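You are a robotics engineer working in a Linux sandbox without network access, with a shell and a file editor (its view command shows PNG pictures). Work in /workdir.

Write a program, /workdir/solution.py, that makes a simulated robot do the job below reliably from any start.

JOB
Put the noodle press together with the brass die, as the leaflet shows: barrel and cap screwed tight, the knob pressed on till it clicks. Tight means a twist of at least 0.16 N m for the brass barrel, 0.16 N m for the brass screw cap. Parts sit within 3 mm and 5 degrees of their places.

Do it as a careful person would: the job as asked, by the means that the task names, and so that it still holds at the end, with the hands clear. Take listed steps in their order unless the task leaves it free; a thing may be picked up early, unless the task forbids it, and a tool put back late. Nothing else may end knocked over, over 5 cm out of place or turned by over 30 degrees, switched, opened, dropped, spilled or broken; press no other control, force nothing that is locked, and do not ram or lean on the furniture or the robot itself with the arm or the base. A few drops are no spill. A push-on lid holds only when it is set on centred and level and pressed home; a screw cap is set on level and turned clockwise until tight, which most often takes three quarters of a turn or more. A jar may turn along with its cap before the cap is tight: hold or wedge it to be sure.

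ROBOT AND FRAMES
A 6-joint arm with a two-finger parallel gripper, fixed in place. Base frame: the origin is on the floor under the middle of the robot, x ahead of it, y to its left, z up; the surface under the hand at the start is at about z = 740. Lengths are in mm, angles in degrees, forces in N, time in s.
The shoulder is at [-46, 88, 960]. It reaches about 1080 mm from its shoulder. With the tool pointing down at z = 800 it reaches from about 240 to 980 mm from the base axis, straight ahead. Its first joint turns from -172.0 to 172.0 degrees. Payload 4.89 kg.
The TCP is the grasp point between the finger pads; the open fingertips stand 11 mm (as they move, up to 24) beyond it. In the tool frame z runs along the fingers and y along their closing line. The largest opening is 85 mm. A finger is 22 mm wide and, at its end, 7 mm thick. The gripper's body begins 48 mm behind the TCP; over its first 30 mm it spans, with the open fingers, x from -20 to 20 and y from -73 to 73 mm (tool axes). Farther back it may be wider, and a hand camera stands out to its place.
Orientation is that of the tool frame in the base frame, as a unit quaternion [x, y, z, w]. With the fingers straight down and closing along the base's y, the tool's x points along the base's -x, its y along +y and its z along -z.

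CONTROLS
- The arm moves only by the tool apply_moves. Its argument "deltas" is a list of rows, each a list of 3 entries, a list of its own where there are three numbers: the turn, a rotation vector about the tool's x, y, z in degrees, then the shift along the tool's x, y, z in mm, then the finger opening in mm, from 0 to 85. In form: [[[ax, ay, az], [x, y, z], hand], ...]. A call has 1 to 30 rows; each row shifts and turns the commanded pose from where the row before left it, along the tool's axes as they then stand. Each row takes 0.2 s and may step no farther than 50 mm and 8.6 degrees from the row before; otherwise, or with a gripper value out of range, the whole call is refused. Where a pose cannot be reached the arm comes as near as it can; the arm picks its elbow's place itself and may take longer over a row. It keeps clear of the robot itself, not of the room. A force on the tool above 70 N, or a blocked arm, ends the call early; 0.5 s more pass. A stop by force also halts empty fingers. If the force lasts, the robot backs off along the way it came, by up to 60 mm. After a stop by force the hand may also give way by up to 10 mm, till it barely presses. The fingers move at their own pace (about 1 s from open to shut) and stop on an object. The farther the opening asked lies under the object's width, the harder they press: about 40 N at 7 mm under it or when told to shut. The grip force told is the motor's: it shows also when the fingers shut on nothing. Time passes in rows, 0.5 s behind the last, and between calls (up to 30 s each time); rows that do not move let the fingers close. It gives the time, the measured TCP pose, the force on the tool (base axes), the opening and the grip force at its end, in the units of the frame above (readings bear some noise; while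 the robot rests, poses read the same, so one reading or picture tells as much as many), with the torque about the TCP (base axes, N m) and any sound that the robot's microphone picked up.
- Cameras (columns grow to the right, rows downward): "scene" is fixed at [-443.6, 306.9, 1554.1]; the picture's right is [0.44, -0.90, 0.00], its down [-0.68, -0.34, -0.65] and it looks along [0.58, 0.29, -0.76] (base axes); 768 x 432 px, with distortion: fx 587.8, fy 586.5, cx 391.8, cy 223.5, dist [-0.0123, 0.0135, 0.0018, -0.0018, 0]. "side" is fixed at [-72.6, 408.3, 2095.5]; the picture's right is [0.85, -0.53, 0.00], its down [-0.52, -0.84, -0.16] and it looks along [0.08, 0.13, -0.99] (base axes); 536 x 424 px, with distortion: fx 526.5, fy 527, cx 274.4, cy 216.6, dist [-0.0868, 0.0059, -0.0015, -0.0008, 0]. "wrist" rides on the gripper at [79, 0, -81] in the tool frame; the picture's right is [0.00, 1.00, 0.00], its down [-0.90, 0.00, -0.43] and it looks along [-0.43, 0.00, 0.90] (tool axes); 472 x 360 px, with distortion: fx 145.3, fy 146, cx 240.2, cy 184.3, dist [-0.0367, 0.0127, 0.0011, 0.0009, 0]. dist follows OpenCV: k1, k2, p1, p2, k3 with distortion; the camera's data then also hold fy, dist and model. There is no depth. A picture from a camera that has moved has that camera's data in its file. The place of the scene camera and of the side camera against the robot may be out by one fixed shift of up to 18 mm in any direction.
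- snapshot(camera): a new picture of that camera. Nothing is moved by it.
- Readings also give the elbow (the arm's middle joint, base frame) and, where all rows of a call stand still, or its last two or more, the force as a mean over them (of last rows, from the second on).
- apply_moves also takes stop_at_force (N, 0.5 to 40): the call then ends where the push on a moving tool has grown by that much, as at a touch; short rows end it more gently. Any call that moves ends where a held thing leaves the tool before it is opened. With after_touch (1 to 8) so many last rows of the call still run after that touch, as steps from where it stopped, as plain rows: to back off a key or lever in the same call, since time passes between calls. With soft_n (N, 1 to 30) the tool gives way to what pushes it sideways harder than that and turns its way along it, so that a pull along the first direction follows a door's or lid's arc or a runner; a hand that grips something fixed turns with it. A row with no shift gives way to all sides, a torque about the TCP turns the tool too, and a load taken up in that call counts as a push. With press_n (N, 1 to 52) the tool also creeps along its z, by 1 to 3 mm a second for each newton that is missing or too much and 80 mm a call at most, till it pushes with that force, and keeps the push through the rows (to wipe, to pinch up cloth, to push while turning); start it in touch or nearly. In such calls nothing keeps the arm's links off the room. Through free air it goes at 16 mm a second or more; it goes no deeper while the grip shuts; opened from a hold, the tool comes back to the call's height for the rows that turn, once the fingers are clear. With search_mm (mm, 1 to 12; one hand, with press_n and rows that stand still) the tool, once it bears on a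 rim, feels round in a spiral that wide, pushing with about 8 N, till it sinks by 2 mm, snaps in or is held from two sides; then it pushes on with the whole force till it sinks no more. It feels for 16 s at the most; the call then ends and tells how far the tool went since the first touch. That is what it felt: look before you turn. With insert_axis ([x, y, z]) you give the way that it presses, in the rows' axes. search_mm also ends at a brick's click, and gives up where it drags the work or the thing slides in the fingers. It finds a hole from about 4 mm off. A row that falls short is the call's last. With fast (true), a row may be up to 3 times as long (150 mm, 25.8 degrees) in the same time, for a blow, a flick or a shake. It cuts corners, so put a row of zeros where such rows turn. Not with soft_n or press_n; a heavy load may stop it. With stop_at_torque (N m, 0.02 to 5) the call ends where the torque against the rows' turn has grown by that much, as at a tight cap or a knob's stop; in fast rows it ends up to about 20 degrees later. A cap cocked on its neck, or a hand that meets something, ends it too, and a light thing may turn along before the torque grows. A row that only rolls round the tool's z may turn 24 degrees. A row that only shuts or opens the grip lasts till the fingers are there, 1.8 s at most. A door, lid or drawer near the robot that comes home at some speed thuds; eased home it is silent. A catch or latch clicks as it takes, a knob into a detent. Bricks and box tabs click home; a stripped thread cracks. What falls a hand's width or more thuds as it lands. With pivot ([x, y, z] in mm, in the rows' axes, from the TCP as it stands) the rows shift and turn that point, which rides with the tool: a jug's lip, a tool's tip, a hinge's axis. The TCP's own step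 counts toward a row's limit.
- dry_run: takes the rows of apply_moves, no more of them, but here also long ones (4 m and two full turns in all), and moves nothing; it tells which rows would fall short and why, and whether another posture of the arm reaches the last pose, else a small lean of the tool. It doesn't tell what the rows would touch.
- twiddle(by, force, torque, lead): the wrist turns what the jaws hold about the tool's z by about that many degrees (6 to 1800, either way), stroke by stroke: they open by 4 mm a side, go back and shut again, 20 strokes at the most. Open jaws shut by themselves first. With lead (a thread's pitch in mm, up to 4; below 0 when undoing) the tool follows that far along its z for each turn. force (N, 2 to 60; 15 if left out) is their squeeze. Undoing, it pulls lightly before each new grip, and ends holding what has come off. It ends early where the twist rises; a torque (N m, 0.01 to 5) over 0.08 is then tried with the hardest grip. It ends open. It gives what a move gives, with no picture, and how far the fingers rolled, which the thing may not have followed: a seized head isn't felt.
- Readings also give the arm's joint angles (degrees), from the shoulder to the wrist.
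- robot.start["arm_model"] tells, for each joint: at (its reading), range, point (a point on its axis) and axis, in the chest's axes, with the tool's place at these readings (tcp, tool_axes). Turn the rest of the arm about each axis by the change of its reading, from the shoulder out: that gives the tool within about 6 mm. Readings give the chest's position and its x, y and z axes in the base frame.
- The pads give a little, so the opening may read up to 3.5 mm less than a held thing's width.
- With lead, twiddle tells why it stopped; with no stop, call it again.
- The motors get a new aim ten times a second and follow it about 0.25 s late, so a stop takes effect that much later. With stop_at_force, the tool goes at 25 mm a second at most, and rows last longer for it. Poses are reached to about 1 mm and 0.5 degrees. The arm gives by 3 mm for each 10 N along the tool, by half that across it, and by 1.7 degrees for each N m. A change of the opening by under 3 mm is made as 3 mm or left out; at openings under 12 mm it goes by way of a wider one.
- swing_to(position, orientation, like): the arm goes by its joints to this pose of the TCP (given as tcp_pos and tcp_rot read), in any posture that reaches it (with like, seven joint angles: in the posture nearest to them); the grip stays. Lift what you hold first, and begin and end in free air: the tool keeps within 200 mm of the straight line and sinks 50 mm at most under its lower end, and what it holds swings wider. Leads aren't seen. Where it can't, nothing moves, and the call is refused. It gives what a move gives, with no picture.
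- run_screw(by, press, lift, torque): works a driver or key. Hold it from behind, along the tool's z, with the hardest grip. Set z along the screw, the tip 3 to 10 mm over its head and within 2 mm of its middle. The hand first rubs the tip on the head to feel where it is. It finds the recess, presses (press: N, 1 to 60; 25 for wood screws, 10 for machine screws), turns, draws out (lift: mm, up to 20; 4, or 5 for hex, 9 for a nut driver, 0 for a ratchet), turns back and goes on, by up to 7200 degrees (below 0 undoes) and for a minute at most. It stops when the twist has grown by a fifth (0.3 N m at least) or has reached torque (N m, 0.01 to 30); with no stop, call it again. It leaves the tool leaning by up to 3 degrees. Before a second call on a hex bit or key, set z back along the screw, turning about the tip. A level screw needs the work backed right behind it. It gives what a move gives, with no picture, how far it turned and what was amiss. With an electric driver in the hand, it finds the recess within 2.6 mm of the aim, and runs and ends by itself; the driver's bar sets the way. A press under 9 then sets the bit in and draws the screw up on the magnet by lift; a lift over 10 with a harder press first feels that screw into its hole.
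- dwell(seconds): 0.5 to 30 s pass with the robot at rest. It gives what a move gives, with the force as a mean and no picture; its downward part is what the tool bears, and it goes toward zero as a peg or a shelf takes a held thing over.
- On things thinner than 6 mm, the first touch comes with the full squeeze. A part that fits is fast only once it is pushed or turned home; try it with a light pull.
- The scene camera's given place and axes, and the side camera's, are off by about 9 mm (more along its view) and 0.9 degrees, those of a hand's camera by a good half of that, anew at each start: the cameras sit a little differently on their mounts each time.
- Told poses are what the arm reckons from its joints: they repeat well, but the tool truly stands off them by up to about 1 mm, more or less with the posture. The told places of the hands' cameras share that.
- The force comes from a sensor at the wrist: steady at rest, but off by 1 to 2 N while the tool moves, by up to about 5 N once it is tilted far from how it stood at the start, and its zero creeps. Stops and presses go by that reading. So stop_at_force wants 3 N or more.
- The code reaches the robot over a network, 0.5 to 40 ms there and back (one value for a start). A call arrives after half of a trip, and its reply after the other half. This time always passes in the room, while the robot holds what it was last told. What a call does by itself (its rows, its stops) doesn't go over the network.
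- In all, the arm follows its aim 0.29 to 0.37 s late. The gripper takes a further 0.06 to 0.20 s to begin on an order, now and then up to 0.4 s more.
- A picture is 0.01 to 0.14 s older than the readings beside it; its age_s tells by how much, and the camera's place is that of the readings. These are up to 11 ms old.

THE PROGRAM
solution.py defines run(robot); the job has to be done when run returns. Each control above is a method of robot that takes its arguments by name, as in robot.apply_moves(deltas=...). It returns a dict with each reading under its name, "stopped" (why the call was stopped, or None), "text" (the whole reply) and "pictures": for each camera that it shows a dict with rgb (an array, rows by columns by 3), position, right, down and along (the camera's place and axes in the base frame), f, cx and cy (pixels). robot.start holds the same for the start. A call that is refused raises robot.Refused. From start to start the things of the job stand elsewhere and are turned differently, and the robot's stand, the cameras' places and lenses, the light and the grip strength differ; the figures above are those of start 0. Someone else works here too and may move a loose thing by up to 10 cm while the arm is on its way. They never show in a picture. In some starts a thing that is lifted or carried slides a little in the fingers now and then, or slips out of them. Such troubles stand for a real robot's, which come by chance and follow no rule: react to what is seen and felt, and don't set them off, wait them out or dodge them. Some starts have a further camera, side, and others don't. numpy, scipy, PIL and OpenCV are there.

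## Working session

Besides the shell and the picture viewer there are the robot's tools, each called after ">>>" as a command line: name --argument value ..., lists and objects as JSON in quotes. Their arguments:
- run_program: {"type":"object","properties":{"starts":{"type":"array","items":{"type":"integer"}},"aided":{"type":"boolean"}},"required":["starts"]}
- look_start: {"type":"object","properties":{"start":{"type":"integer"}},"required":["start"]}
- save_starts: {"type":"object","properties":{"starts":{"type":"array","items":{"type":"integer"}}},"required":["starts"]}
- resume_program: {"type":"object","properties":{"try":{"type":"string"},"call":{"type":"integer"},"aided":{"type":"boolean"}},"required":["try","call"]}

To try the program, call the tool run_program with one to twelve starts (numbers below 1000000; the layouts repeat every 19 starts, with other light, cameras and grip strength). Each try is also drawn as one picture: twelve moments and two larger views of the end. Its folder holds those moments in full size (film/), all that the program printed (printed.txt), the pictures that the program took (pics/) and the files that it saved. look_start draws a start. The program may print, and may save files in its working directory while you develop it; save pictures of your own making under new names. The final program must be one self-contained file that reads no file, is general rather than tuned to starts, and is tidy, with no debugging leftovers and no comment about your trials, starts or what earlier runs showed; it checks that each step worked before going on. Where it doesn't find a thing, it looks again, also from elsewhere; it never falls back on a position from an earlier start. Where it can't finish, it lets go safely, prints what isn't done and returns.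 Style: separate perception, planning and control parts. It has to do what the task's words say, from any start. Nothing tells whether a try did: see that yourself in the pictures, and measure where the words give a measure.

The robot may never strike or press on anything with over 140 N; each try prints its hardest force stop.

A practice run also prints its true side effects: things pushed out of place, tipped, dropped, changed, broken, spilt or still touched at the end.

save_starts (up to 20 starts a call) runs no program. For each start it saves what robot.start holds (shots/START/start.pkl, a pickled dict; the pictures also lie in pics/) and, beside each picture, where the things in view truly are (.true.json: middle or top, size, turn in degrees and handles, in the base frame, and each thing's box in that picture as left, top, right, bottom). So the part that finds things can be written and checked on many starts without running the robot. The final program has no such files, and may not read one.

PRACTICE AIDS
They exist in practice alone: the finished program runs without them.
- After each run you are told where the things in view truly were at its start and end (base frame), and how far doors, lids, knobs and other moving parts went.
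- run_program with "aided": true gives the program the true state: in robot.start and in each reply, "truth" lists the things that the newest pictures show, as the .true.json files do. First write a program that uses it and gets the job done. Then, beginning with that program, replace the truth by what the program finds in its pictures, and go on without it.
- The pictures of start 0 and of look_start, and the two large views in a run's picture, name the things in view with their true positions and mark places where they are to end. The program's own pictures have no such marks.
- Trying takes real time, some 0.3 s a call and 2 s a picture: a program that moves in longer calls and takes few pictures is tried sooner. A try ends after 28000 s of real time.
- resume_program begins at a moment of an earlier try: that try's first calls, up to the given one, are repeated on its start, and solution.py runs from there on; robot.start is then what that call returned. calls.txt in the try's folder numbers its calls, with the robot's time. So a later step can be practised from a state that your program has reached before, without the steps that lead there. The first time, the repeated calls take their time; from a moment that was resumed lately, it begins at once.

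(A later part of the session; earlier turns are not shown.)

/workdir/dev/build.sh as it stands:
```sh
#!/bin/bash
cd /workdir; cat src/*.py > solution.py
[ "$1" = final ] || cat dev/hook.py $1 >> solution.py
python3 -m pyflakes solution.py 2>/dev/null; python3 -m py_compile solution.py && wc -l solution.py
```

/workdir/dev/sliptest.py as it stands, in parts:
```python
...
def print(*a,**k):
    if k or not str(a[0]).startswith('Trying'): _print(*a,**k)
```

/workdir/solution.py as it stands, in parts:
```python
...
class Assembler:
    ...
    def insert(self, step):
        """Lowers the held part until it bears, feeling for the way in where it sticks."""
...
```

```bash
cd /workdir; cat src/10_geometry.py src/20_view.py src/22_calib.py src/30_kinematics.py
```

```text
# ----------------------------------------------------------------------------
# Geometry
# ----------------------------------------------------------------------------

UP = np.array([0.0, 0.0, 1.0])


def unit(v):
    return v / np.linalg.norm(v)


def heading(angle):
    """The level unit vector at this angle (degrees) from the base's x."""
    return np.array([np.cos(np.radians(angle)), np.sin(np.radians(angle)), 0.0])


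def bearing(v):
    return np.degrees(np.arctan2(v[1], v[0]))


def wrap(angle):
    return (angle + 180.0) % 360.0 - 180.0


def at(xy, z):
    return np.array([xy[0], xy[1], z], float)


def span(a, b):
    """Distance between two places, seen from above."""
    return float(np.hypot(a[0] - b[0], a[1] - b[1]))


def turn(rotvec):
    """Rotation matrix of a rotation vector in degrees."""
    return Rotation.from_rotvec(rotvec, degrees=True).as_matrix()


def turn_between(a, b):
    """Rotation vector (degrees, in the axes of a) that takes frame a to frame b."""
    return Rotation.from_matrix(a.T @ b).as_rotvec(degrees=True)


def tilt_to(axis):
    """The smallest rotation that takes UP to this axis."""
    normal = np.cross(UP, axis)
    size = np.linalg.norm(normal)
    if size < 1e-9:
        return np.eye(3) if axis[2] > 0 else np.diag([1.0, -1.0, -1.0])
    return turn(normal / size * np.degrees(np.arctan2(size, axis[2])))


def pointing_down(yaw, lean=0.0):
    """Tool axes: camera side toward `yaw`; the fingertips lean toward that side by `lean`."""
    x = heading(yaw)
    return np.column_stack([x, np.cross(-UP, x), -UP]) @ turn([0.0, lean, 0.0])


@dataclass(frozen=True)
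class Pose:
    """Where a part is: the middle of its foot, and its axis from foot to top."""
    foot: np.ndarray
    axis: np.ndarray

    def point(self, height):
        return self.foot + height * self.axis

    def in_frame(self, pos, rot):
        return Pose(rot.T @ (self.foot - pos), rot.T @ self.axis)

    def from_frame(self, pos, rot):
        return Pose(pos + rot @ self.foot, rot @ self.axis)


def finger_reach(opening):
    """How far the fingertips stand beyond the TCP."""
    return float(np.interp(opening, [10, 30, 44, 58, 70, 85], [24.4, 23.7, 22.1, 19.5, 16.3, 10.9]))


# ----------------------------------------------------------------------------
# Perception
# ----------------------------------------------------------------------------

def ramp(x, low, high):
    return np.clip((x - low) / (high - low), 0.0, 1.0)


def sample(image, pixels):
    """Bilinear lookup at an array (rows, columns, 2) of pixel places."""
    pixels = np.clip(pixels, -1e4, 1e4).astype(np.float32)
    return cv2.remap(image, pixels[..., 0], pixels[..., 1], cv2.INTER_LINEAR, borderValue=0)


def tints(rgb):
    """The picture as log brightness, and as log red and log blue against green."""
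    red, green, blue = np.log(cv2.GaussianBlur(rgb.astype(np.float32), (0, 0), 0.8) + 4.0).transpose(2, 0, 1)
    return green, red - green, blue - green


def wood_tint(rgb, where=None):
    """The commonest warm tint among these pixels, or among the bright ones of the picture: that of the bench."""
    light, red, blue = tints(rgb)
    weights = (red - blue > 0.2) * np.exp(2.0 * light) if where is None else (red - blue > 0.05) * where
    counts, reds, blues = np.histogram2d(red.ravel(), blue.ravel(), (60, 70), [[-0.1, 0.5], [-0.65, 0.05]],
                                         weights=(weights * (light > 3.5)).ravel())
    i, j = np.unravel_index(ndimage.gaussian_filter(counts, 2.0).argmax(), counts.shape)
    return reds[i] + 0.005, blues[j] + 0.005


def colour_classes(rgb, tint):
    """Soft masks of the materials, judged against the wood of the bench, which has about this tint."""
    light, red, blue = tints(rgb)
    off = np.hypot(red - tint[0], blue - tint[1]) + (light < 4.0)
    typical = off <= max(0.06, np.percentile(off, 1.0))
    u, v = red - np.median(red[typical]), blue - np.median(blue[typical])
    level = light - np.median(light[typical])
    glare = ramp(light - np.percentile(light, 99.95), -0.128, -0.062) * ramp(level, 0.2, 0.3) * ramp(-u, 0.04, 0.09)
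    yellow = ramp(0.6 * ramp(level, 0.2, 1.2) - v, 0.24, 0.46) * ramp(-v, 0.0, 0.08)
    yellow *= ramp(u, -0.3, -0.2) * ramp(-u, -0.7, -0.5)
    classes = {
        "brass": np.maximum(yellow, glare * (0.6 + 0.4 * ramp(-v, -0.1, 0.0))),
        "red": ramp(u, 0.2, 0.45) * ramp(v, -0.35, -0.2),
        "green": ramp(-u, 0.14, 0.26) * ramp(v, -0.3, -0.15) * ramp(-v, -0.4, -0.3) * ramp(level, -1.5, -1.1),
        "white": ramp(v, 0.05, 0.12) * ramp(u, -0.26, -0.2) * ramp(-u, -0.05, 0.0) * ramp(level, -0.7, -0.4),
        "shade": ramp(-np.hypot(u / 0.8, (v + 0.07) / 1.6), -0.11, -0.07) * ramp(level, -2.0, -1.7) * (level < -0.3),
        "wood": ramp(-np.hypot(u / 0.8, v), -0.11, -0.07) * ramp(level, -1.1, -0.8) * (1.0 - glare),
    }
    return {name: mask.astype(np.float32) for name, mask in classes.items()}


class View:
    """A picture with its camera model."""

    def __init__(self, picture, mount=np.zeros(6), hand=None, tint=None):
        self.rgb = np.asarray(picture["rgb"], np.float32)
        self.classes = colour_classes(self.rgb, tint or wood_tint(self.rgb))
        self.focal = np.array([picture["f"], picture.get("fy", picture["f"])])
        self.centre = np.array([picture["cx"], picture["cy"]])
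        self.dist = np.array(picture.get("dist", np.zeros(5)), float)
        told = np.column_stack([picture["right"], picture["down"], picture["along"]])
        self.told = np.array(picture["position"], float), Rotation.from_matrix(told).as_matrix()
        self.hand = hand
        self.remount(mount)
        self.mask_hand()

    def remount(self, mount):
        """Applies a shift and a turn, in the camera's axes, to its told place."""
        position, axes = self.told
        self.position, self.axes = position + axes @ mount[:3], axes @ turn(mount[3:])

    def mask_hand(self):
        """Marks the pixels that the hand (given as spheres) leaves clear."""
        height, width = self.rgb.shape[:2]
        clear = np.ones((height // 2, width // 2), bool)
        if self.hand is not None:
            rays = self.rays(np.dstack(np.meshgrid(np.arange(0.5, width, 2), np.arange(0.5, height, 2))))
            for *middle, radius in self.hand:
                offset = np.array(middle) - self.position
                if offset @ offset > (radius + 8.0) ** 2:
                    clear &= rays @ offset < np.sqrt(offset @ offset - radius ** 2)
        self.clear = cv2.resize(clear.astype(np.float32), (width, height))
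        self.clear[[0, 1, -2, -1], :] = self.clear[:, [0, 1, -2, -1]] = 0.0

    def without(self, part, pose):
        """This view with the part masked out."""
        view = copy(self)
        view.clear = self.clear * ~cover(self, part, pose)
        return view

    def project(self, points):
        local = (points - self.position) @ self.axes
        depth = np.maximum(local[..., 2], 0.3 * np.hypot(local[..., 0], local[..., 1]) + 1e-6)
        x, y = local[..., 0] / depth, local[..., 1] / depth
        k1, k2, p1, p2, k3 = self.dist
        r2 = x * x + y * y
        scale = 1.0 + r2 * (k1 + r2 * (k2 + r2 * k3))
        return np.stack([x * scale + 2 * p1 * x * y + p2 * (r2 + 2 * x * x),
                         y * scale + 2 * p2 * x * y + p1 * (r2 + 2 * y * y)], -1) * self.focal + self.centre

    def rays(self, pixels):
        flat = ((pixels - self.centre) / self.focal).reshape(-1, 1, 2)
        flat = cv2.undistortPoints(flat, np.eye(3), self.dist).reshape(-1, 2)
        rays = np.column_stack([flat, np.ones(len(flat))]) @ self.axes.T
        return (rays / np.linalg.norm(rays, axis=1, keepdims=True)).reshape(pixels.shape[:-1] + (3,))

    def on_level(self, pixel, z):
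        """Where a pixel's ray meets this height; None if it looks too flat."""
        ray = self.rays(np.asarray(pixel, float))
        return self.position + ray * (z - self.position[2]) / ray[2] if ray[2] < -0.25 else None


def circle(pose, height, radius, count=48):
    angles = np.linspace(0.0, 2 * np.pi, count, endpoint=False)
    flat = np.column_stack([radius * np.cos(angles), radius * np.sin(angles), np.full(count, height)])
    return pose.foot + flat @ tilt_to(pose.axis).T


def hulls(view, part, pose):
    """For each convex piece, the points of its surface that form its outline in this view."""
    result = []
    for piece in part.pieces:
        points = np.vstack([circle(pose, h, r) for h, r in piece])
        sight = (points - view.position) @ tilt_to(unit(points.mean(0) - view.position))
        flat = 100.0 * sight[:, :2] / np.maximum(sight[:, 2:], 1.0)
        result.append(points[cv2.convexHull(flat.astype(np.float32), returnPoints=False)[:, 0]])
    return result


def cover(view, part, pose, border=3):
    """Mask of the pixels that the part takes up, with a border."""
    mask = np.zeros(view.clear.shape, np.uint8)
    for loop in hulls(view, part, pose):
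        cv2.fillPoly(mask, [np.round(view.project(loop)).astype(np.int32)], 1)
    return cv2.dilate(mask, np.ones((2 * border + 1,) * 2, np.uint8)) > 0


def outline(view, part, pose):
    """Points on the part's silhouette, with their outward directions in the picture."""
    loops = hulls(view, part, pose)
    polygons = [view.project(loop).astype(np.float32) for loop in loops]
    points, normals = [], []
    for index, (loop, polygon) in enumerate(zip(loops, polygons)):
        closed = np.vstack([loop, loop[:1]])
        run = np.r_[0.0, np.cumsum(np.linalg.norm(np.diff(view.project(closed), axis=0), axis=1))]
        stops = np.linspace(0.0, run[-1], int(np.clip(run[-1] / 2.0, 24, 100)), endpoint=False)
        dense = np.column_stack([np.interp(stops, run, closed[:, k]) for k in range(3)])
        pixels = view.project(dense)
        tangent = np.roll(pixels, -1, 0) - np.roll(pixels, 1, 0)
        normal = tangent[:, ::-1] * [1.0, -1.0] / (np.linalg.norm(tangent, axis=1, keepdims=True) + 1e-9)
        normal *= np.sign(np.sum(normal * (pixels - pixels.mean(0))))
        keep = sample(view.clear, pixels[None])[0] > 0.5
        for other in polygons[:index] + polygons[index + 1:]:
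            keep &= np.array([cv2.pointPolygonTest(other, (x, y), True) < -0.3 for x, y in pixels])
        points.append(dense[keep])
        normals.append(normal[keep])
    return np.vstack(points), np.vstack(normals)


@dataclass
class Edges:
    """Model points, the pixels where the picture shows them, and along which direction that was sought."""
    view: View
    points: np.ndarray
    pixels: np.ndarray
    normals: np.ndarray
    weights: np.ndarray

    def errors(self, points):
        return np.sum((self.view.project(points) - self.pixels) * self.normals, axis=1)

    def agreement(self):
        """The share of the points that have an edge of the picture within a pixel."""
        agrees = (np.abs(self.errors(self.points)) < 1.0) & (self.weights > 0.2)
        return float(agrees.mean()) if len(agrees) > 8 else 0.0


def find_edges(view, part, pose, reach):
    """Seeks the outline within `reach` pixels: by colour class from afar or on a polished rod, else by contrast."""
    points, normals = outline(view, part, pose)
    if not len(points):
        return Edges(view, points, np.zeros((0, 2)), normals, np.zeros(0))
    pixels = view.project(points)
    steps = np.arange(-reach - 2.0, reach + 2.01, 0.25)
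    lines = pixels[:, None] + normals[:, None] * steps[None, :, None]
    if reach > 2.0 or part.rod and pose.axis[2] < 0.9:
        strength = -ndimage.gaussian_filter1d(sample(view.classes[part.colour], lines), 4.0, order=1) / 0.08
    else:
        colours = sample(view.rgb, lines) + 4.0
        own = colours[:, (steps > -3.0) & (steps < -1.0)].mean(axis=1, keepdims=True)
        own /= np.linalg.norm(own, axis=2, keepdims=True)
        slope = ndimage.gaussian_filter1d(colours, 2.0, axis=1, order=1) * 4.0
        shade = np.sum(slope * own, axis=2, keepdims=True)
        strength = np.sqrt(0.1 * shade[..., 0] ** 2 + np.sum((slope - shade * own) ** 2, axis=2)) / 8.0
    best = np.argmax(strength * np.exp(-0.5 * (steps / reach) ** 2), axis=1)
    rows = np.arange(len(best))
    for _ in range(3):
        best = np.clip(best, 1, len(steps) - 2)
        best = best - 1 + np.argmax(strength[rows[:, None], best[:, None] + [-1, 0, 1]], axis=1)
    best = np.clip(best, 1, len(steps) - 2)
    before, peak, after = (strength[rows, best + k] for k in (-1, 0, 1))
    offset = steps[best] + 0.125 * np.clip((after - before) / np.maximum(2 * peak - before - after, 1e-6), -1, 1)
    weights = ramp(peak, 0.2, 0.8) * (np.abs(offset) <= reach + 0.5)
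    return Edges(view, points, pixels + normals * offset[:, None], normals, weights)


def find_rim(view, pose, rim):
    """Seeks the middle line of a thin brass ring that faces the camera."""
    height, radius = rim
    points = circle(pose, height, radius)
    pixels = view.project(points)
    across = view.project(circle(pose, height, radius + 1.0)) - pixels
    normals = across / np.linalg.norm(across, axis=1, keepdims=True)
    steps = np.arange(-5.0, 5.01, 0.25)
    colour = sample(view.rgb, pixels[:, None] + normals[:, None] * steps[None, :, None])
    shine = sum(np.maximum(signal - np.maximum(signal[:, :1], signal[:, -1:]), 0.0)
                for signal in (colour[..., 0] - colour[..., 2], 0.6 * colour[..., 0]))
    peak = shine.max(axis=1)
    ridge = np.maximum(shine - 0.3 * peak[:, None], 0.0) + 1e-6
    offset = ridge @ steps / ridge.sum(axis=1)
    weights = ramp(peak, 8.0, 25.0) * (sample(view.clear, pixels[None])[0] > 0.5)
    return Edges(view, points, pixels + normals * offset[:, None], normals, weights)


def best_edges(view, part, pose, reach):
    """The part's rim where the camera looks straight down on it, otherwise its outline."""
    if part.rim and reach <= 3.0 and unit(view.position - pose.point(part.rim[0])) @ pose.axis > 0.98:
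        return find_rim(view, pose, part.rim)
    return find_edges(view, part, pose, reach)


def solve_edges(edges, make_pose, start):
    """Adjusts the parameters of a pose so that its edge points fall on the edges found."""
    origin = make_pose(start)
    back = tilt_to(origin.axis)

    def errors(values):
        pose = make_pose(values)
        rotation = back @ tilt_to(back.T @ pose.axis) @ back.T
        points = pose.foot + (edges.points - origin.foot) @ rotation.T
        return np.r_[edges.weights * edges.errors(points), 0.05 * (values - start)]

    return least_squares(errors, start, loss="soft_l1", f_scale=0.4, max_nfev=12).x


def fit(view, part, make_pose, start, reaches=(6.0, 4.0, 3.0, 1.5, 1.0)):
    """Fits the part to the picture. Returns the pose's parameters and the share of the edges that agree."""
    values = np.array(start, float)
    for reach in reaches:
        values = solve_edges(best_edges(view, part, make_pose(values), reach), make_pose, values)
    return values, best_edges(view, part, make_pose(values), 1.5).agreement()


def stand_edges(view, pose, reach):
    """The stand's outline, and its neck where the camera looks straight down on it."""
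    groups = [find_edges(view, STAND, pose, reach)]
    if reach <= 3.0 and span(view.position, pose.foot) < 35.0:
        groups.append(find_rim(view, pose, NECK))
    return groups


def tint_round(view, place):
    """The tint of the bench, taken close round the stand."""
    patch = Part("bench", "wood", (((0, 130), (1, 130)),))
    return wood_tint(view.rgb, cover(view, patch, Pose(place, UP)) * view.clear)


def calibrate(views, place):
    """Finds how the hand camera really sits, from views of the stand all round.

    Returns the mount correction, the stand's place and the worst view's agreement with them."""
    values = np.r_[place[:2], np.zeros(6)]
    stiffness = np.array([0.0, 0.0, 0.05, 0.05, 0.05, 0.5, 0.5, 0.5])

    def apply(values):
        for view in views:
            view.remount(values[2:])
        return Pose(at(values, BENCH), UP)

    for reach in (12.0, 8.0, 4.0, 3.0, 1.5, 1.0):
        pose = apply(values)
        groups = [g for view in views for g in stand_edges(view, pose, reach)]

        def errors(values):
            shift = apply(values).foot - pose.foot
            return np.concatenate([g.weights * g.errors(g.points + shift) for g in groups] + [values * stiffness])

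        values = least_squares(errors, values, loss="soft_l1", f_scale=0.3, max_nfev=15).x
    pose = apply(values)
    for view in views:
        view.mask_hand()
    return values[2:], pose, min(find_edges(view, STAND, pose, 1.5).agreement() for view in views)


class Kinematics:
    """Closed-form model of the arm with its elbow up, built from the told joint axes."""

    def __init__(self, start):
        model = start["arm_model"]
        points = np.array(model["point"]) + start["chest position"]
        axes = np.array(model["axis"])
        tcp = np.array(model["tcp"]) + start["chest position"]
        side, tool_z = unit(axes[1]), unit(axes[6])
        wrist = points[6] + tool_z * ((points[5] - points[6]) @ tool_z)

        def across(v):
            return np.linalg.norm(v - side * (v @ side))

        self.base = at(points[0], points[1][2])
        self.upper = across(points[3] - points[1])
        self.fore = across(points[4] - points[3])
        self.offset = (wrist - self.base) @ side
        self.link = across(wrist - points[4])
        self.tool = np.linalg.norm(tcp - wrist)
        self.limits = np.array(model["range"])[[0, 3, 6]]

    def swivel(self, point):
        """Angle of the first joint that puts the wrist over this point."""
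        distance = max(span(point, self.base), self.offset + 1.0)
        return bearing(point - self.base) - np.degrees(np.arcsin(self.offset / distance))

    def yaw(self, point, spin):
        """Yaw of a hand over this point when the last joint reads `spin`."""
        return self.swivel(point) + 180.0 - spin

    def solve(self, pos, rot):
        """(last joint's angle, elbow and wrist centres) for a pose; None if it is out of reach."""
        wrist = pos - self.tool * rot[:, 2]
        swivel = self.swivel(wrist)
        out, side = heading(swivel), heading(swivel + 90.0)
        link = unit(np.cross(rot[:, 2], side))
        bend = wrist - self.link * link
        ahead, height = (bend - self.base) @ out, bend[2] - self.base[2]
        stretch = np.hypot(ahead, height)
        cosine = (stretch ** 2 - self.upper ** 2 - self.fore ** 2) / (2 * self.upper * self.fore)
        elbow_angle = np.degrees(np.arccos(np.clip(cosine, -1.0, 1.0)))
        spin = np.degrees(np.arctan2(np.cross(-link, rot[:, 0]) @ rot[:, 2], -link @ rot[:, 0]))
        angles = np.array([wrap(swivel), elbow_angle, spin])
        margins = np.array([5.0, 10.0, 6.0])
        if ahead < 0 or np.any(angles < self.limits[:, 0] + margins) \
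                or np.any(angles > self.limits[:, 1] - margins):
            return None
        rise = np.arctan2(height, ahead) + np.arcsin(self.fore * np.sin(np.radians(elbow_angle)) / stretch)
        elbow = self.base + self.upper * (np.cos(rise) * out + np.sin(rise) * UP)
        return spin, np.array([elbow, self.base + ahead * out + height * UP, bend, wrist])

    def reaches(self, pos, rot):
        return self.solve(pos, rot) is not None

    def within_reach(self, pos, rot):
        """The position itself, or the nearest one toward the base that the arm can reach."""
        inward = unit(at(self.base - pos, 0.0))
        for pull in np.arange(0.0, 250.0, 5.0):
            if self.reaches(pos + pull * inward, rot):
                return pos + pull * inward
        return pos

    def between(self, start, end):
        """A function giving the poses from one pose to another, the way round the last joint allows."""
        def split(pos, rot):
            tilt = tilt_to(-rot[:, 2])
            neutral = self.yaw(pos - self.tool * rot[:, 2], 0.0)
            yaw = neutral + wrap(bearing((tilt.T @ rot)[:, 0]) - neutral)
            return np.r_[pos, Rotation.from_matrix(tilt).as_rotvec(degrees=True), yaw]

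        first, last = split(*start), split(*end)

        def pose(fraction):
            mix = first + fraction * (last - first)
            return mix[:3], turn(mix[3:6]) @ pointing_down(mix[6])

        turned = np.linalg.norm(last[3:6] - first[3:6]) + abs(last[6] - first[6])
        return pose, np.linalg.norm(last[:3] - first[:3]), turned
```

```bash
cd /workdir; dev/build.sh final; awk 'length>120{print FILENAME": "FNR}' solution.py; python3 - <<'E'
import ast,re
s=open('/workdir/solution.py').read(); t=ast.parse(s)
names=[n.name for n in ast.walk(t) if isinstance(n,(ast.FunctionDef,ast.ClassDef))]
for n in t.body:
    if isinstance(n,ast.Assign):
        for tg in n.targets:
            names+= [e.id for e in ast.walk(tg) if isinstance(e,ast.Name)]
    if isinstance(n,(ast.Import,ast.ImportFrom)): names+=[a.asname or a.name for a in n.names]
attrs={n.attr for n in ast.walk(t) if isinstance(n,ast.Attribute) and isinstance(n.ctx,ast.Store)}
for n in set(names)|attrs:
    if len(re.findall(r'\b'+n+r'\b',s))<2: print('unused',n)
# unused locals/args
for f in ast.walk(t):
    if isinstance(f,ast.FunctionDef):
        st={n.id for n in ast.walk(f) if isinstance(n,ast.Name) and isinstance(n.ctx,ast.Store)}|{a.arg for a in f.args.args}
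        ld={n.id for n in ast.walk(f) if isinstance(n,ast.Name) and isinstance(n.ctx,ast.Load)}
        u=st-ld-{'_','self'}
        if u: print(f.name,u)
E
grep -n "^# [A-Z]" solution.py
```

```text
1678 solution.py
outline {'polygon'}
29:# The parts and the leaflet's steps. Lengths in mm, angles in degrees.
113:# Geometry
192:# Perception
746:# Planning
1133:# Control
```

```bash
cd /workdir; python3 - <<'E'
import sys; sys.path.insert(0,'dev'); from ed import *
sub('src/20_view.py','for index, (loop, polygon) in enumerate(zip(loops, polygons)):','for index, loop in enumerate(loops):')
E
dev/build.sh final; tail -5 solution.py; md5sum solution.py; cp solution.py dev/final_022.py
```

```text
1678 solution.py
    except Exception as error:
        done = lookout.scene.mounted if lookout.scene else []
        print(f"Stopped: {error}. Not fitted: {', '.join(step.part.name for step in STEPS if step not in done)}.")
    else:
        print("The noodle press is put together.")
0ddb9e04ba8048d805cd93faa124376e  solution.py
```

>>> run_program --starts '[112,113,114,115,116,117,118,119,120,121,122,123]'

```text
start 112: the program ran to its end; ended at 554 s after 202 calls; force stops 0; side effects: none; picture: runs/022_start112/film.png
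truly, at the start (base frame, mm): press stand middle [193.0, 678.0, 781.0], turned 96.0 degrees; brass noodle die middle [-15.0, 719.0, 745.0], turned 95.0 degrees; plunger middle [38.0, 455.0, 794.0], turned 123.0 degrees; brass barrel middle [-148.0, 757.0, 768.0], turned 87.0 degrees; brass screw cap middle [127.0, 469.0, 747.0], turned 150.0 degrees; red knob middle [361.0, 644.0, 755.0], turned 95.0 degrees; steel ribbon die middle [-120.0, 645.0, 745.0], turned 0.0 degrees; dough trough middle [-360.0, 815.0, 775.0], turned 2.0 degrees
truly, at the end (base frame, mm): press stand middle [193.0, 678.0, 781.0], turned 92.0 degrees; brass noodle die middle [193.0, 678.0, 823.0], turned 74.0 degrees; plunger middle [193.0, 679.0, 882.0], turned 111.0 degrees; brass barrel middle [193.0, 678.0, 856.0], turned -36.0 degrees; brass screw cap middle [193.0, 678.0, 892.0], turned 153.0 degrees; red knob middle [193.0, 679.0, 939.0], turned 139.0 degrees; noodle press leaflet middle [124.0, 927.0, 873.0], turned -10.0 degrees; long green strip middle [418.0, 640.0, 764.0], turned 90.0 degrees; long green strip middle [454.0, 640.0, 764.0], turned 90.0 degrees; long green strip middle [490.0, 640.0, 764.0], turned 90.0 degrees
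Trying again: the cap slipped out of the fingers.
The noodle press is put together.

start 113: the program ran to its end; ended at 541 s after 185 calls; force stops 0; side effects: none; picture: runs/022_start113/film.png
truly, at the start (base frame, mm): press stand middle [616.0, 131.0, 781.0], turned -74.0 degrees; brass noodle die middle [563.0, 293.0, 745.0], turned -173.0 degrees; plunger middle [727.0, -23.0, 794.0], turned -33.0 degrees; brass barrel middle [772.0, 228.0, 768.0], turned 131.0 degrees; brass screw cap middle [759.0, 96.0, 747.0], turned -44.0 degrees; red knob middle [588.0, -11.0, 755.0], turned -130.0 degrees; steel ribbon die middle [695.0, 320.0, 745.0], turned -90.0 degrees
truly, at the end (base frame, mm): press stand middle [616.0, 131.0, 781.0], turned -77.0 degrees; brass noodle die middle [617.0, 131.0, 823.0], turned 168.0 degrees; plunger middle [617.0, 131.0, 882.0], turned -25.0 degrees; brass barrel middle [616.0, 131.0, 856.0], turned 165.0 degrees; brass screw cap middle [616.0, 131.0, 892.0], turned -49.0 degrees; red knob middle [617.0, 131.0, 939.0], turned -114.0 degrees; steel ribbon die middle [695.0, 320.0, 745.0], turned -90.0 degrees; noodle press leaflet middle [964.0, 117.0, 873.0], turned -87.0 degrees
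The noodle press is put together.

start 114: the program ran to its end; ended at 271 s after 123 calls; force stops 0; side effects: none; picture: runs/022_start114/film.png
truly, at the start (base frame, mm): press stand middle [8.0, 659.0, 781.0], turned 98.0 degrees; brass noodle die middle [-111.0, 538.0, 745.0], turned 77.0 degrees; plunger middle [154.0, 582.0, 794.0], turned 55.0 degrees; brass barrel middle [-186.0, 743.0, 768.0], turned -98.0 degrees; brass screw cap middle [18.0, 487.0, 747.0], turned 57.0 degrees; red knob middle [282.0, 558.0, 755.0], turned -11.0 degrees; long green strip middle [368.0, 640.0, 764.0], turned 90.0 degrees; long green strip middle [404.0, 640.0, 764.0], turned 90.0 degrees; long green strip middle [440.0, 640.0, 764.0], turned 90.0 degrees
truly, at the end (base frame, mm): press stand middle [8.0, 659.0, 781.0], turned 98.0 degrees; brass noodle die middle [8.0, 658.0, 823.0], turned 66.0 degrees; plunger middle [154.0, 582.0, 794.0], turned 55.0 degrees; brass barrel middle [-233.0, 505.0, 768.0], turned -61.0 degrees; brass screw cap middle [18.0, 487.0, 747.0], turned 57.0 degrees; red knob middle [282.0, 558.0, 755.0], turned -11.0 degrees; steel ribbon die middle [-170.0, 645.0, 745.0], turned 0.0 degrees
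Trying again: the barrel is not where it was seen.
Trying again: a move fell short (None).
Trying again: a move fell short (None).
Trying again: a move fell short (None).
Trying again: a move fell short (None).
Trying again: a move fell short (None).
Trying again: a move fell short (None).
Trying again: a move fell short (None).
Trying again: a move fell short (None).
Trying again: a move fell short (None).
Stopped: the barrel could not be fitted. Not fitted: barrel, plunger, cap, knob.

start 115: the program ran to its end; ended at 682 s after 265 calls; force stops 0; side effects: none; picture: runs/022_start115/film.png
truly, at the start (base frame, mm): press stand middle [-7.0, 781.0, 781.0], turned 12.0 degrees; brass noodle die middle [126.0, 673.0, 745.0], turned -88.0 degrees; plunger middle [297.0, 678.0, 794.0], turned 6.0 degrees; brass barrel middle [-78.0, 572.0, 768.0], turned -103.0 degrees; brass screw cap middle [130.0, 582.0, 747.0], turned -56.0 degrees; red knob middle [320.0, 830.0, 755.0], turned -144.0 degrees
truly, at the end (base frame, mm): press stand middle [-7.0, 782.0, 781.0], turned 6.0 degrees; brass noodle die middle [-7.0, 782.0, 823.0], turned -153.0 degrees; plunger middle [-7.0, 782.0, 882.0], turned 26.0 degrees; brass barrel middle [-7.0, 782.0, 856.0], turned 124.0 degrees; brass screw cap middle [-7.0, 782.0, 892.0], turned -37.0 degrees; red knob middle [-7.0, 782.0, 939.0], turned -33.0 degrees; noodle press leaflet middle [44.0, 1051.0, 873.0], turned -6.0 degrees; steel ribbon die middle [-170.0, 745.0, 745.0], turned 0.0 degrees
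Trying again: the brass die is not where it was seen.
Trying again: the barrel slipped out of the fingers.
Trying again: the barrel slid in the fingers.
Trying again: the plunger is not where it was seen.
Trying again: the cap slid in the fingers.
The noodle press is put together.

start 116: the program ran to its end; ended at 509 s after 171 calls; force stops 0; side effects: none; picture: runs/022_start116/film.png
truly, at the start (base frame, mm): press stand middle [522.0, 543.0, 781.0], turned -152.0 degrees; brass noodle die middle [502.0, 869.0, 745.0], turned -8.0 degrees; plunger middle [728.0, 470.0, 794.0], turned 45.0 degrees; brass barrel middle [556.0, 707.0, 777.0], turned -29.0 degrees; brass screw cap middle [375.0, 649.0, 747.0], turned -54.0 degrees; red knob middle [591.0, 382.0, 755.0], turned -178.0 degrees
truly, at the end (base frame, mm): press stand middle [523.0, 544.0, 781.0], turned -156.0 degrees; brass noodle die middle [523.0, 545.0, 823.0], turned -30.0 degrees; plunger middle [524.0, 545.0, 882.0], turned 55.0 degrees; brass barrel middle [523.0, 544.0, 856.0], turned 23.0 degrees; brass screw cap middle [523.0, 544.0, 892.0], turned -42.0 degrees; red knob middle [524.0, 545.0, 939.0], turned -164.0 degrees; steel ribbon die middle [407.0, 718.0, 745.0], turned -45.0 degrees; noodle press leaflet middle [786.0, 746.0, 873.0], turned -56.0 degrees
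The noodle press is put together.

start 117: the program ran to its end; ended at 507 s after 178 calls; force stops 0; side effects: none; picture: runs/022_start117/film.png
truly, at the start (base frame, mm): press stand middle [823.0, 182.0, 781.0], turned -2.0 degrees; brass noodle die middle [621.0, 255.0, 745.0], turned 171.0 degrees; plunger middle [711.0, 3.0, 794.0], turned -171.0 degrees; brass barrel middle [699.0, 245.0, 777.0], turned -15.0 degrees; brass screw cap middle [886.0, 36.0, 747.0], turned -155.0 degrees; red knob middle [958.0, 120.0, 755.0], turned -40.0 degrees; dough trough middle [390.0, 315.0, 775.0], turned 2.0 degrees; steel ribbon die middle [630.0, 145.0, 745.0], turned 0.0 degrees; noodle press leaflet middle [844.0, 439.0, 873.0], turned -9.0 degrees
truly, at the end (base frame, mm): press stand middle [823.0, 182.0, 781.0], turned -12.0 degrees; brass noodle die middle [823.0, 182.0, 823.0], turned 154.0 degrees; plunger middle [823.0, 182.0, 882.0], turned -162.0 degrees; brass barrel middle [823.0, 182.0, 856.0], turned -26.0 degrees; brass screw cap middle [823.0, 182.0, 892.0], turned -133.0 degrees; red knob middle [823.0, 182.0, 939.0], turned 64.0 degrees; noodle press leaflet middle [844.0, 439.0, 873.0], turned -9.0 degrees; steel ribbon die middle [630.0, 145.0, 745.0], turned 0.0 degrees
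Trying again: the knob slid in the fingers.
The noodle press is put together.

start 118: the program ran to its end; ended at 638 s after 234 calls; force stops 0; side effects: none; picture: runs/022_start118/film.png
truly, at the start (base frame, mm): press stand middle [7.0, 769.0, 781.0], turned 5.0 degrees; brass noodle die middle [-147.0, 670.0, 745.0], turned -30.0 degrees; plunger middle [186.0, 770.0, 794.0], turned -179.0 degrees; brass barrel middle [-191.0, 830.0, 768.0], turned -156.0 degrees; brass screw cap middle [170.0, 686.0, 747.0], turned 151.0 degrees; red knob middle [245.0, 732.0, 755.0], turned 89.0 degrees; long green strip middle [368.0, 740.0, 764.0], turned 90.0 degrees; long green strip middle [404.0, 740.0, 764.0], turned 90.0 degrees
truly, at the end (base frame, mm): press stand middle [-35.0, 699.0, 781.0], turned 0.0 degrees; brass noodle die middle [-34.0, 700.0, 823.0], turned -93.0 degrees; plunger middle [-35.0, 700.0, 882.0], turned -167.0 degrees; brass barrel middle [-35.0, 699.0, 856.0], turned 89.0 degrees; brass screw cap middle [-35.0, 699.0, 892.0], turned 170.0 degrees; red knob middle [-35.0, 700.0, 939.0], turned 110.0 degrees; steel ribbon die middle [-170.0, 745.0, 745.0], turned 0.0 degrees; noodle press leaflet middle [-12.0, 1026.0, 873.0], turned 3.0 degrees
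Trying again: the barrel slipped out of the fingers.
The noodle press is put together.

start 119: the program ran to its end; ended at 509 s after 178 calls; force stops 0; side effects: none; picture: runs/022_start119/film.png
truly, at the start (base frame, mm): press stand middle [47.0, 783.0, 781.0], turned 7.0 degrees; brass noodle die middle [-132.0, 890.0, 745.0], turned -90.0 degrees; plunger middle [66.0, 595.0, 794.0], turned -150.0 degrees; brass barrel middle [-94.0, 661.0, 768.0], turned 129.0 degrees; brass screw cap middle [268.0, 852.0, 747.0], turned 119.0 degrees; red knob middle [168.0, 686.0, 755.0], turned -116.0 degrees; steel ribbon die middle [-120.0, 745.0, 745.0], turned 0.0 degrees
truly, at the end (base frame, mm): press stand middle [47.0, 783.0, 781.0], turned 4.0 degrees; brass noodle die middle [47.0, 783.0, 823.0], turned -156.0 degrees; plunger middle [47.0, 784.0, 882.0], turned -149.0 degrees; brass barrel middle [47.0, 783.0, 856.0], turned 153.0 degrees; brass screw cap middle [47.0, 783.0, 892.0], turned -154.0 degrees; red knob middle [47.0, 784.0, 939.0], turned -105.0 degrees; noodle press leaflet middle [48.0, 1057.0, 873.0], turned -3.0 degrees; steel ribbon die middle [-120.0, 745.0, 745.0], turned 0.0 degrees
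Trying again: the barrel is not where it was seen.
The noodle press is put together.

start 120: the program ran to its end; ended at 541 s after 194 calls; force stops 0; side effects: none; picture: runs/022_start120/film.png
truly, at the start (base frame, mm): press stand middle [490.0, 516.0, 781.0], turned -41.0 degrees; brass noodle die middle [409.0, 366.0, 745.0], turned 161.0 degrees; plunger middle [345.0, 432.0, 794.0], turned -82.0 degrees; brass barrel middle [418.0, 711.0, 768.0], turned -140.0 degrees; brass screw cap middle [527.0, 285.0, 747.0], turned 24.0 degrees; red knob middle [732.0, 316.0, 755.0], turned 80.0 degrees; steel ribbon die middle [371.0, 612.0, 745.0], turned -45.0 degrees
truly, at the end (base frame, mm): press stand middle [490.0, 516.0, 781.0], turned -44.0 degrees; brass noodle die middle [490.0, 516.0, 823.0], turned 171.0 degrees; plunger middle [490.0, 516.0, 882.0], turned -89.0 degrees; brass barrel middle [490.0, 516.0, 856.0], turned 23.0 degrees; brass screw cap middle [490.0, 516.0, 892.0], turned 48.0 degrees; red knob middle [490.0, 516.0, 939.0], turned 153.0 degrees; steel ribbon die middle [371.0, 612.0, 745.0], turned -45.0 degrees; noodle press leaflet middle [755.0, 617.0, 873.0], turned -33.0 degrees
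Trying again: the brass die is not where it was seen.
The noodle press is put together.

start 121: the program ran to its end; ended at 560 s after 210 calls; force stops 0; side effects: none; picture: runs/022_start121/film.png
truly, at the start (base frame, mm): press stand middle [82.0, 742.0, 781.0], turned -23.0 degrees; brass noodle die middle [11.0, 531.0, 745.0], turned -21.0 degrees; plunger middle [248.0, 741.0, 794.0], turned -52.0 degrees; brass barrel middle [109.0, 570.0, 768.0], turned -135.0 degrees; brass screw cap middle [295.0, 545.0, 747.0], turned -80.0 degrees; red knob middle [235.0, 653.0, 755.0], turned -26.0 degrees
truly, at the end (base frame, mm): press stand middle [82.0, 742.0, 781.0], turned -28.0 degrees; brass noodle die middle [82.0, 742.0, 823.0], turned -92.0 degrees; plunger middle [82.0, 743.0, 882.0], turned -47.0 degrees; brass barrel middle [82.0, 742.0, 856.0], turned 65.0 degrees; brass screw cap middle [82.0, 742.0, 892.0], turned -55.0 degrees; red knob middle [82.0, 743.0, 939.0], turned -12.0 degrees; noodle press leaflet middle [210.0, 969.0, 873.0], turned 1.0 degrees; steel ribbon die middle [-123.0, 700.0, 745.0], turned 0.0 degrees
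Trying again: the brass die slipped out of the fingers.
Trying again: the cap slid in the fingers.
Trying again: the cap slipped out of the fingers.
The noodle press is put together.

start 122: the program ran to its end; ended at 542 s after 187 calls; force stops 0; side effects: none; picture: runs/022_start122/film.png
truly, at the start (base frame, mm): press stand middle [46.0, 749.0, 781.0], turned -9.0 degrees; brass noodle die middle [-3.0, 606.0, 745.0], turned 103.0 degrees; plunger middle [301.0, 858.0, 794.0], turned -91.0 degrees; brass barrel middle [-155.0, 788.0, 768.0], turned -36.0 degrees; brass screw cap middle [76.0, 515.0, 747.0], turned 161.0 degrees; red knob middle [116.0, 614.0, 755.0], turned -43.0 degrees; steel ribbon die middle [-120.0, 695.0, 745.0], turned 0.0 degrees; noodle press leaflet middle [23.0, 977.0, 873.0], turned 9.0 degrees
truly, at the end (base frame, mm): press stand middle [46.0, 749.0, 781.0], turned -13.0 degrees; brass noodle die middle [46.0, 749.0, 823.0], turned 97.0 degrees; plunger middle [46.0, 749.0, 882.0], turned 10.0 degrees; brass barrel middle [46.0, 749.0, 856.0], turned 86.0 degrees; brass screw cap middle [46.0, 749.0, 892.0], turned 172.0 degrees; red knob middle [46.0, 749.0, 939.0], turned -35.0 degrees; noodle press leaflet middle [23.0, 977.0, 873.0], turned 9.0 degrees; steel ribbon die middle [-120.0, 695.0, 745.0], turned 0.0 degrees
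The noodle press is put together.

start 123: the program ran to its end; ended at 499 s after 172 calls; force stops 0; side effects: none; picture: runs/022_start123/film.png
truly, at the start (base frame, mm): press stand middle [453.0, 532.0, 781.0], turned 48.0 degrees; brass noodle die middle [408.0, 233.0, 745.0], turned -152.0 degrees; plunger middle [419.0, 361.0, 794.0], turned 165.0 degrees; brass barrel middle [354.0, 705.0, 768.0], turned -30.0 degrees; brass screw cap middle [354.0, 450.0, 747.0], turned -2.0 degrees; red knob middle [514.0, 370.0, 755.0], turned -153.0 degrees; steel ribbon die middle [301.0, 612.0, 745.0], turned -45.0 degrees
truly, at the end (base frame, mm): press stand middle [453.0, 532.0, 781.0], turned 42.0 degrees; brass noodle die middle [453.0, 532.0, 823.0], turned -131.0 degrees; plunger middle [453.0, 532.0, 882.0], turned 172.0 degrees; brass barrel middle [453.0, 532.0, 856.0], turned -172.0 degrees; brass screw cap middle [453.0, 532.0, 892.0], turned -39.0 degrees; red knob middle [453.0, 532.0, 939.0], turned -137.0 degrees; noodle press leaflet middle [656.0, 692.0, 873.0], turned -41.0 degrees; steel ribbon die middle [301.0, 612.0, 745.0], turned -45.0 degrees
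The noodle press is put together.
```

View /workdir/runs/022_start114/film.png

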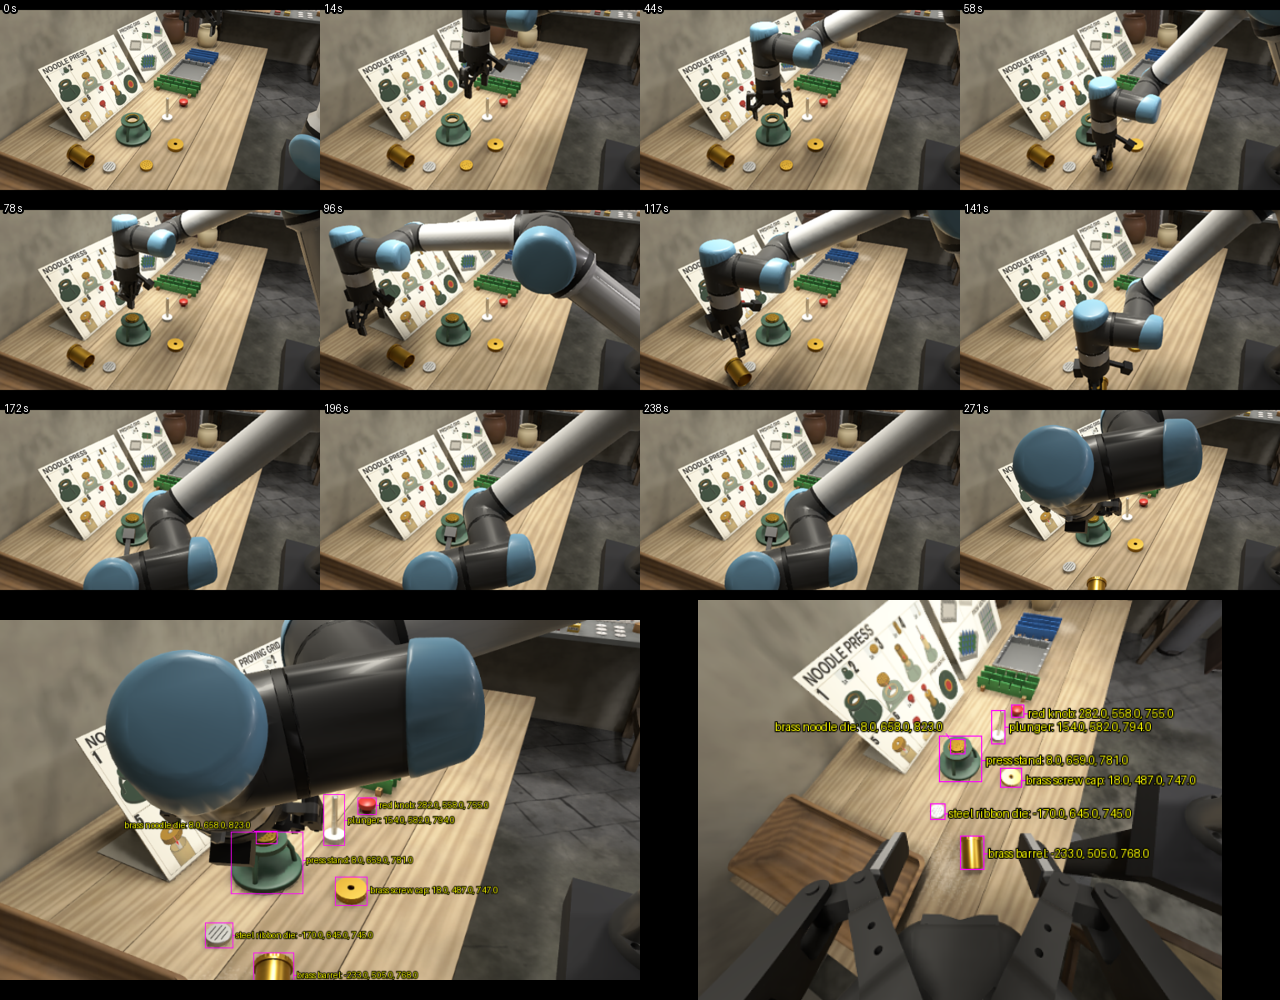

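```bash
cd /workdir; ls runs/022_start114 runs/022_start114/pics | head -80; cat runs/022_start114/calls.txt | awk '{printf "%s | ", $0} END {print ""}' | cut -c1-4000
```

```text
runs/022_start114:
calls.txt
film
film.png
pics
printed.txt
solution.py

runs/022_start114/pics:
000_scene.json
000_scene.png
000_side.json
000_side.png
000_wrist.json
000_wrist.png
001_scene.json
001_scene.png
002_side.json
002_side.png
003_wrist.json
003_wrist.png
008_wrist.json
008_wrist.png
009_wrist.json
009_wrist.png
012_wrist.json
012_wrist.png
014_wrist.json
014_wrist.png
017_wrist.json
017_wrist.png
019_wrist.json
019_wrist.png
022_wrist.json
022_wrist.png
026_wrist.json
026_wrist.png
030_wrist.json
030_wrist.png
034_wrist.json
034_wrist.png
039_wrist.json
039_wrist.png
041_wrist.json
041_wrist.png
061_wrist.json
061_wrist.png
065_wrist.json
065_wrist.png
070_wrist.json
070_wrist.png
074_wrist.json
074_wrist.png
078_wrist.json
078_wrist.png
090_wrist.json
090_wrist.png
098_wrist.json
098_wrist.png
105_wrist.json
105_wrist.png
112_wrist.json
112_wrist.png
119_wrist.json
119_wrist.png
126_wrist.json
126_wrist.png
133_wrist.json
133_wrist.png
140_wrist.json
140_wrist.png
147_wrist.json
147_wrist.png
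1 0.0 s snapshot | 2 0.1 s snapshot | 3 0.1 s snapshot | 4 2.2 s apply_moves | 5 7.9 s apply_moves | 6 9.8 s apply_moves | 7 9.9 s snapshot | 8 9.9 s snapshot | 9 13.7 s apply_moves | 10 13.7 s snapshot | 11 17.4 s apply_moves | 12 17.4 s snapshot | 13 20.0 s apply_moves | 14 20.0 s snapshot | 15 24.8 s apply_moves | 16 24.8 s snapshot | 17 29.6 s apply_moves | 18 29.6 s snapshot | 19 43.7 s apply_moves | 20 48.3 s apply_moves | 21 48.3 s snapshot | 22 52.1 s apply_moves | 23 54.2 s apply_moves | 24 54.2 s snapshot | 25 56.6 s apply_moves | 26 58.1 s apply_moves | 27 58.1 s snapshot | 28 59.2 s apply_moves | 29 61.4 s apply_moves | 30 64.1 s apply_moves | 31 64.1 s snapshot | 32 68.0 s apply_moves | 33 68.0 s snapshot | 34 72.5 s apply_moves | 35 73.9 s apply_moves | 36 76.2 s apply_moves | 37 77.9 s apply_moves | 38 79.0 s apply_moves | 39 81.5 s apply_moves | 40 83.7 s apply_moves | 41 86.4 s apply_moves | 42 87.5 s apply_moves | 43 89.0 s apply_moves | 44 90.1 s apply_moves | 45 91.4 s apply_moves | 46 93.2 s apply_moves | 47 96.0 s apply_moves | 48 96.0 s snapshot | 49 102.4 s apply_moves | 50 104.3 s apply_moves | 51 104.3 s snapshot | 52 106.2 s apply_moves | 53 108.2 s apply_moves | 54 113.5 s apply_moves | 55 113.5 s snapshot | 56 117.3 s apply_moves | 57 119.2 s apply_moves | 58 119.2 s snapshot | 59 123.5 s apply_moves | 60 124.8 s apply_moves | 61 124.8 s snapshot | 62 126.9 s apply_moves | 63 133.1 s apply_moves | 64 135.6 s apply_moves | 65 137.7 s apply_moves | 66 141.4 s apply_moves | 67 142.5 s apply_moves | 68 144.8 s apply_moves | 69 146.8 s apply_moves | 70 148.7 s apply_moves | 71 148.7 s snapshot | 72 154.0 s apply_moves | 73 155.3 s apply_moves | 74 156.6 s apply_moves | 75 157.7 s apply_moves | 76 162.6 s apply_moves | 77 162.6 s snapshot | 78 168.4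 s apply_moves | 79 169.7 s apply_moves | 80 170.8 s apply_moves | 81 171.9 s apply_moves | 82 176.8 s apply_moves | 83 176.8 s snapshot | 84 182.2 s apply_moves | 85 183.5 s apply_moves | 86 184.8 s apply_moves | 87 185.9 s apply_moves | 88 190.8 s apply_moves | 89 190.8 s snapshot | 90 196.1 s apply_moves | 91 197.4 s apply_moves | 92 198.8 s apply_moves | 93 199.9 s apply_moves | 94 204.8 s apply_moves | 95 204.8 s snapshot | 96 210.1 s apply_moves | 97 211.4 s apply_moves | 98 212.7 s apply_moves | 99 213.9 s apply_moves | 100 218.8 s apply_moves | 101 218.8 s snapshot | 102 224.1 s apply_moves | 103 225.4 s apply_moves | 104 226.7 s apply_moves | 105 227.8 s apply_moves | 106 232.7 s apply_moves | 107 232.8 s snapshot | 108 238.1 s apply_moves | 109 239.4 s apply_moves | 110 240.7 s apply_moves | 111 241.8 s apply_moves | 112 246.8 s apply_moves | 113 246.8 s snapshot | 114 252.1 s apply_moves | 115 253.4 s apply_moves | 116 254.7 s apply_moves | 117 255.8 s apply_moves | 118 260.7 s apply_moves | 119 260.7 s snapshot | 120 266.1 s apply_moves | 121 267.4 s apply_moves | 122 268.7 s apply_moves | 123 271.2 s apply_moves | 
```

```bash
cd /workdir; cat > solution.py <<'E'
def run(robot):
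    print(robot.start["text"])
    print({k:v for k,v in robot.start.items() if k not in ("pictures","text","arm_model")})
E
cat runs/022_start114/pics/000_scene.json | cut -c1-600
```

```text
{"position": [-594.9, 251.9, 1367.6], "right": [0.4274, -0.904, 0.0], "down": [-0.4913, -0.2323, -0.8394], "along": [0.7589, 0.3588, -0.5435], "f": 587.8, "cx": 391.8, "cy": 223.5, "fy": 586.5, "dist": [-0.0123, 0.0135, 0.0018, -0.0018, 0], "model": "radial", "age_s": 0.099}
```

>>> resume_program --try "runs/022_start114" --call 73

```text
start 114: the program ran to its end; ended at 155 s after 0 calls; force stops 0; side effects: none; picture: runs/023_start114/film.png
truly, at the start (base frame, mm): press stand middle [8.0, 659.0, 781.0], turned 98.0 degrees; brass noodle die middle [-111.0, 538.0, 745.0], turned 77.0 degrees; plunger middle [154.0, 582.0, 794.0], turned 55.0 degrees; brass barrel middle [-186.0, 743.0, 768.0], turned -98.0 degrees; brass screw cap middle [18.0, 487.0, 747.0], turned 57.0 degrees; red knob middle [282.0, 558.0, 755.0], turned -11.0 degrees; long green strip middle [368.0, 640.0, 764.0], turned 90.0 degrees; long green strip middle [404.0, 640.0, 764.0], turned 90.0 degrees; long green strip middle [440.0, 640.0, 764.0], turned 90.0 degrees
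truly, at the end (base frame, mm): press stand middle [8.0, 659.0, 781.0], turned 98.0 degrees; brass noodle die middle [8.0, 658.0, 823.0], turned 66.0 degrees; plunger middle [154.0, 582.0, 794.0], turned 55.0 degrees; brass barrel middle [-233.0, 505.0, 768.0], turned -61.0 degrees; brass screw cap middle [18.0, 487.0, 747.0], turned 57.0 degrees; red knob middle [282.0, 558.0, 755.0], turned -11.0 degrees; steel ribbon die middle [-170.0, 645.0, 745.0], turned 0.0 degrees; dough trough middle [-410.0, 815.0, 775.0], turned 2.0 degrees
t: 155.3
tcp_pos: [-253.3, 497.7, 865.0]
tcp_rot: [0.904, 0.186, 0.371, -0.105]
ft_force: [-0.7, -1.1, 2.2]
torque: [-0.02, 0.13, 0.02]
opening: 69.2
grip_force: 0.0
joint angles: [125.7, 32.4, 0.0, 100.9, 125.0, 134.7, -74.0]
elbow: [-78.9, 180.8, 1318.9]
out of reach, approached as far as the arm can: row 3 (row 3: the arm would meet the robot's body; short by 13.0 mm and 2.0 degrees)
joints allow a turn about the tool's z of: [250.0, -100.0]
chest position: [0.0, -0.1, 959.9]
chest axes: [[1.0, 0.0, 0.0], [0.0, 1.0, 0.0], [0.0, 0.0, 1.0]]
{'stopped': None, 't': 155.3, 'tcp_pos': [-253.3, 497.7, 865.0], 'tcp_rot': [0.904, 0.186, 0.371, -0.105], 'ft_force': [-0.7, -1.1, 2.2], 'torque': [-0.02, 0.13, 0.02], 'opening': 69.2, 'grip_force': 0.0, 'joint angles': [125.7, 32.4, 0.0, 100.9, 125.0, 134.7, -74.0], 'elbow': [-78.9, 180.8, 1318.9], 'out of reach, approached as far as the arm can': "row 3 (row 3: the arm would meet the robot's body; short by 13.0 mm and 2.0 degrees)", "joints allow a turn about the tool's z of": [250.0, -100.0], 'chest position': [0.0, -0.1, 959.9], 'chest axes': [[1.0, 0.0, 0.0], [0.0, 1.0, 0.0], [0.0, 0.0, 1.0]]}
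```

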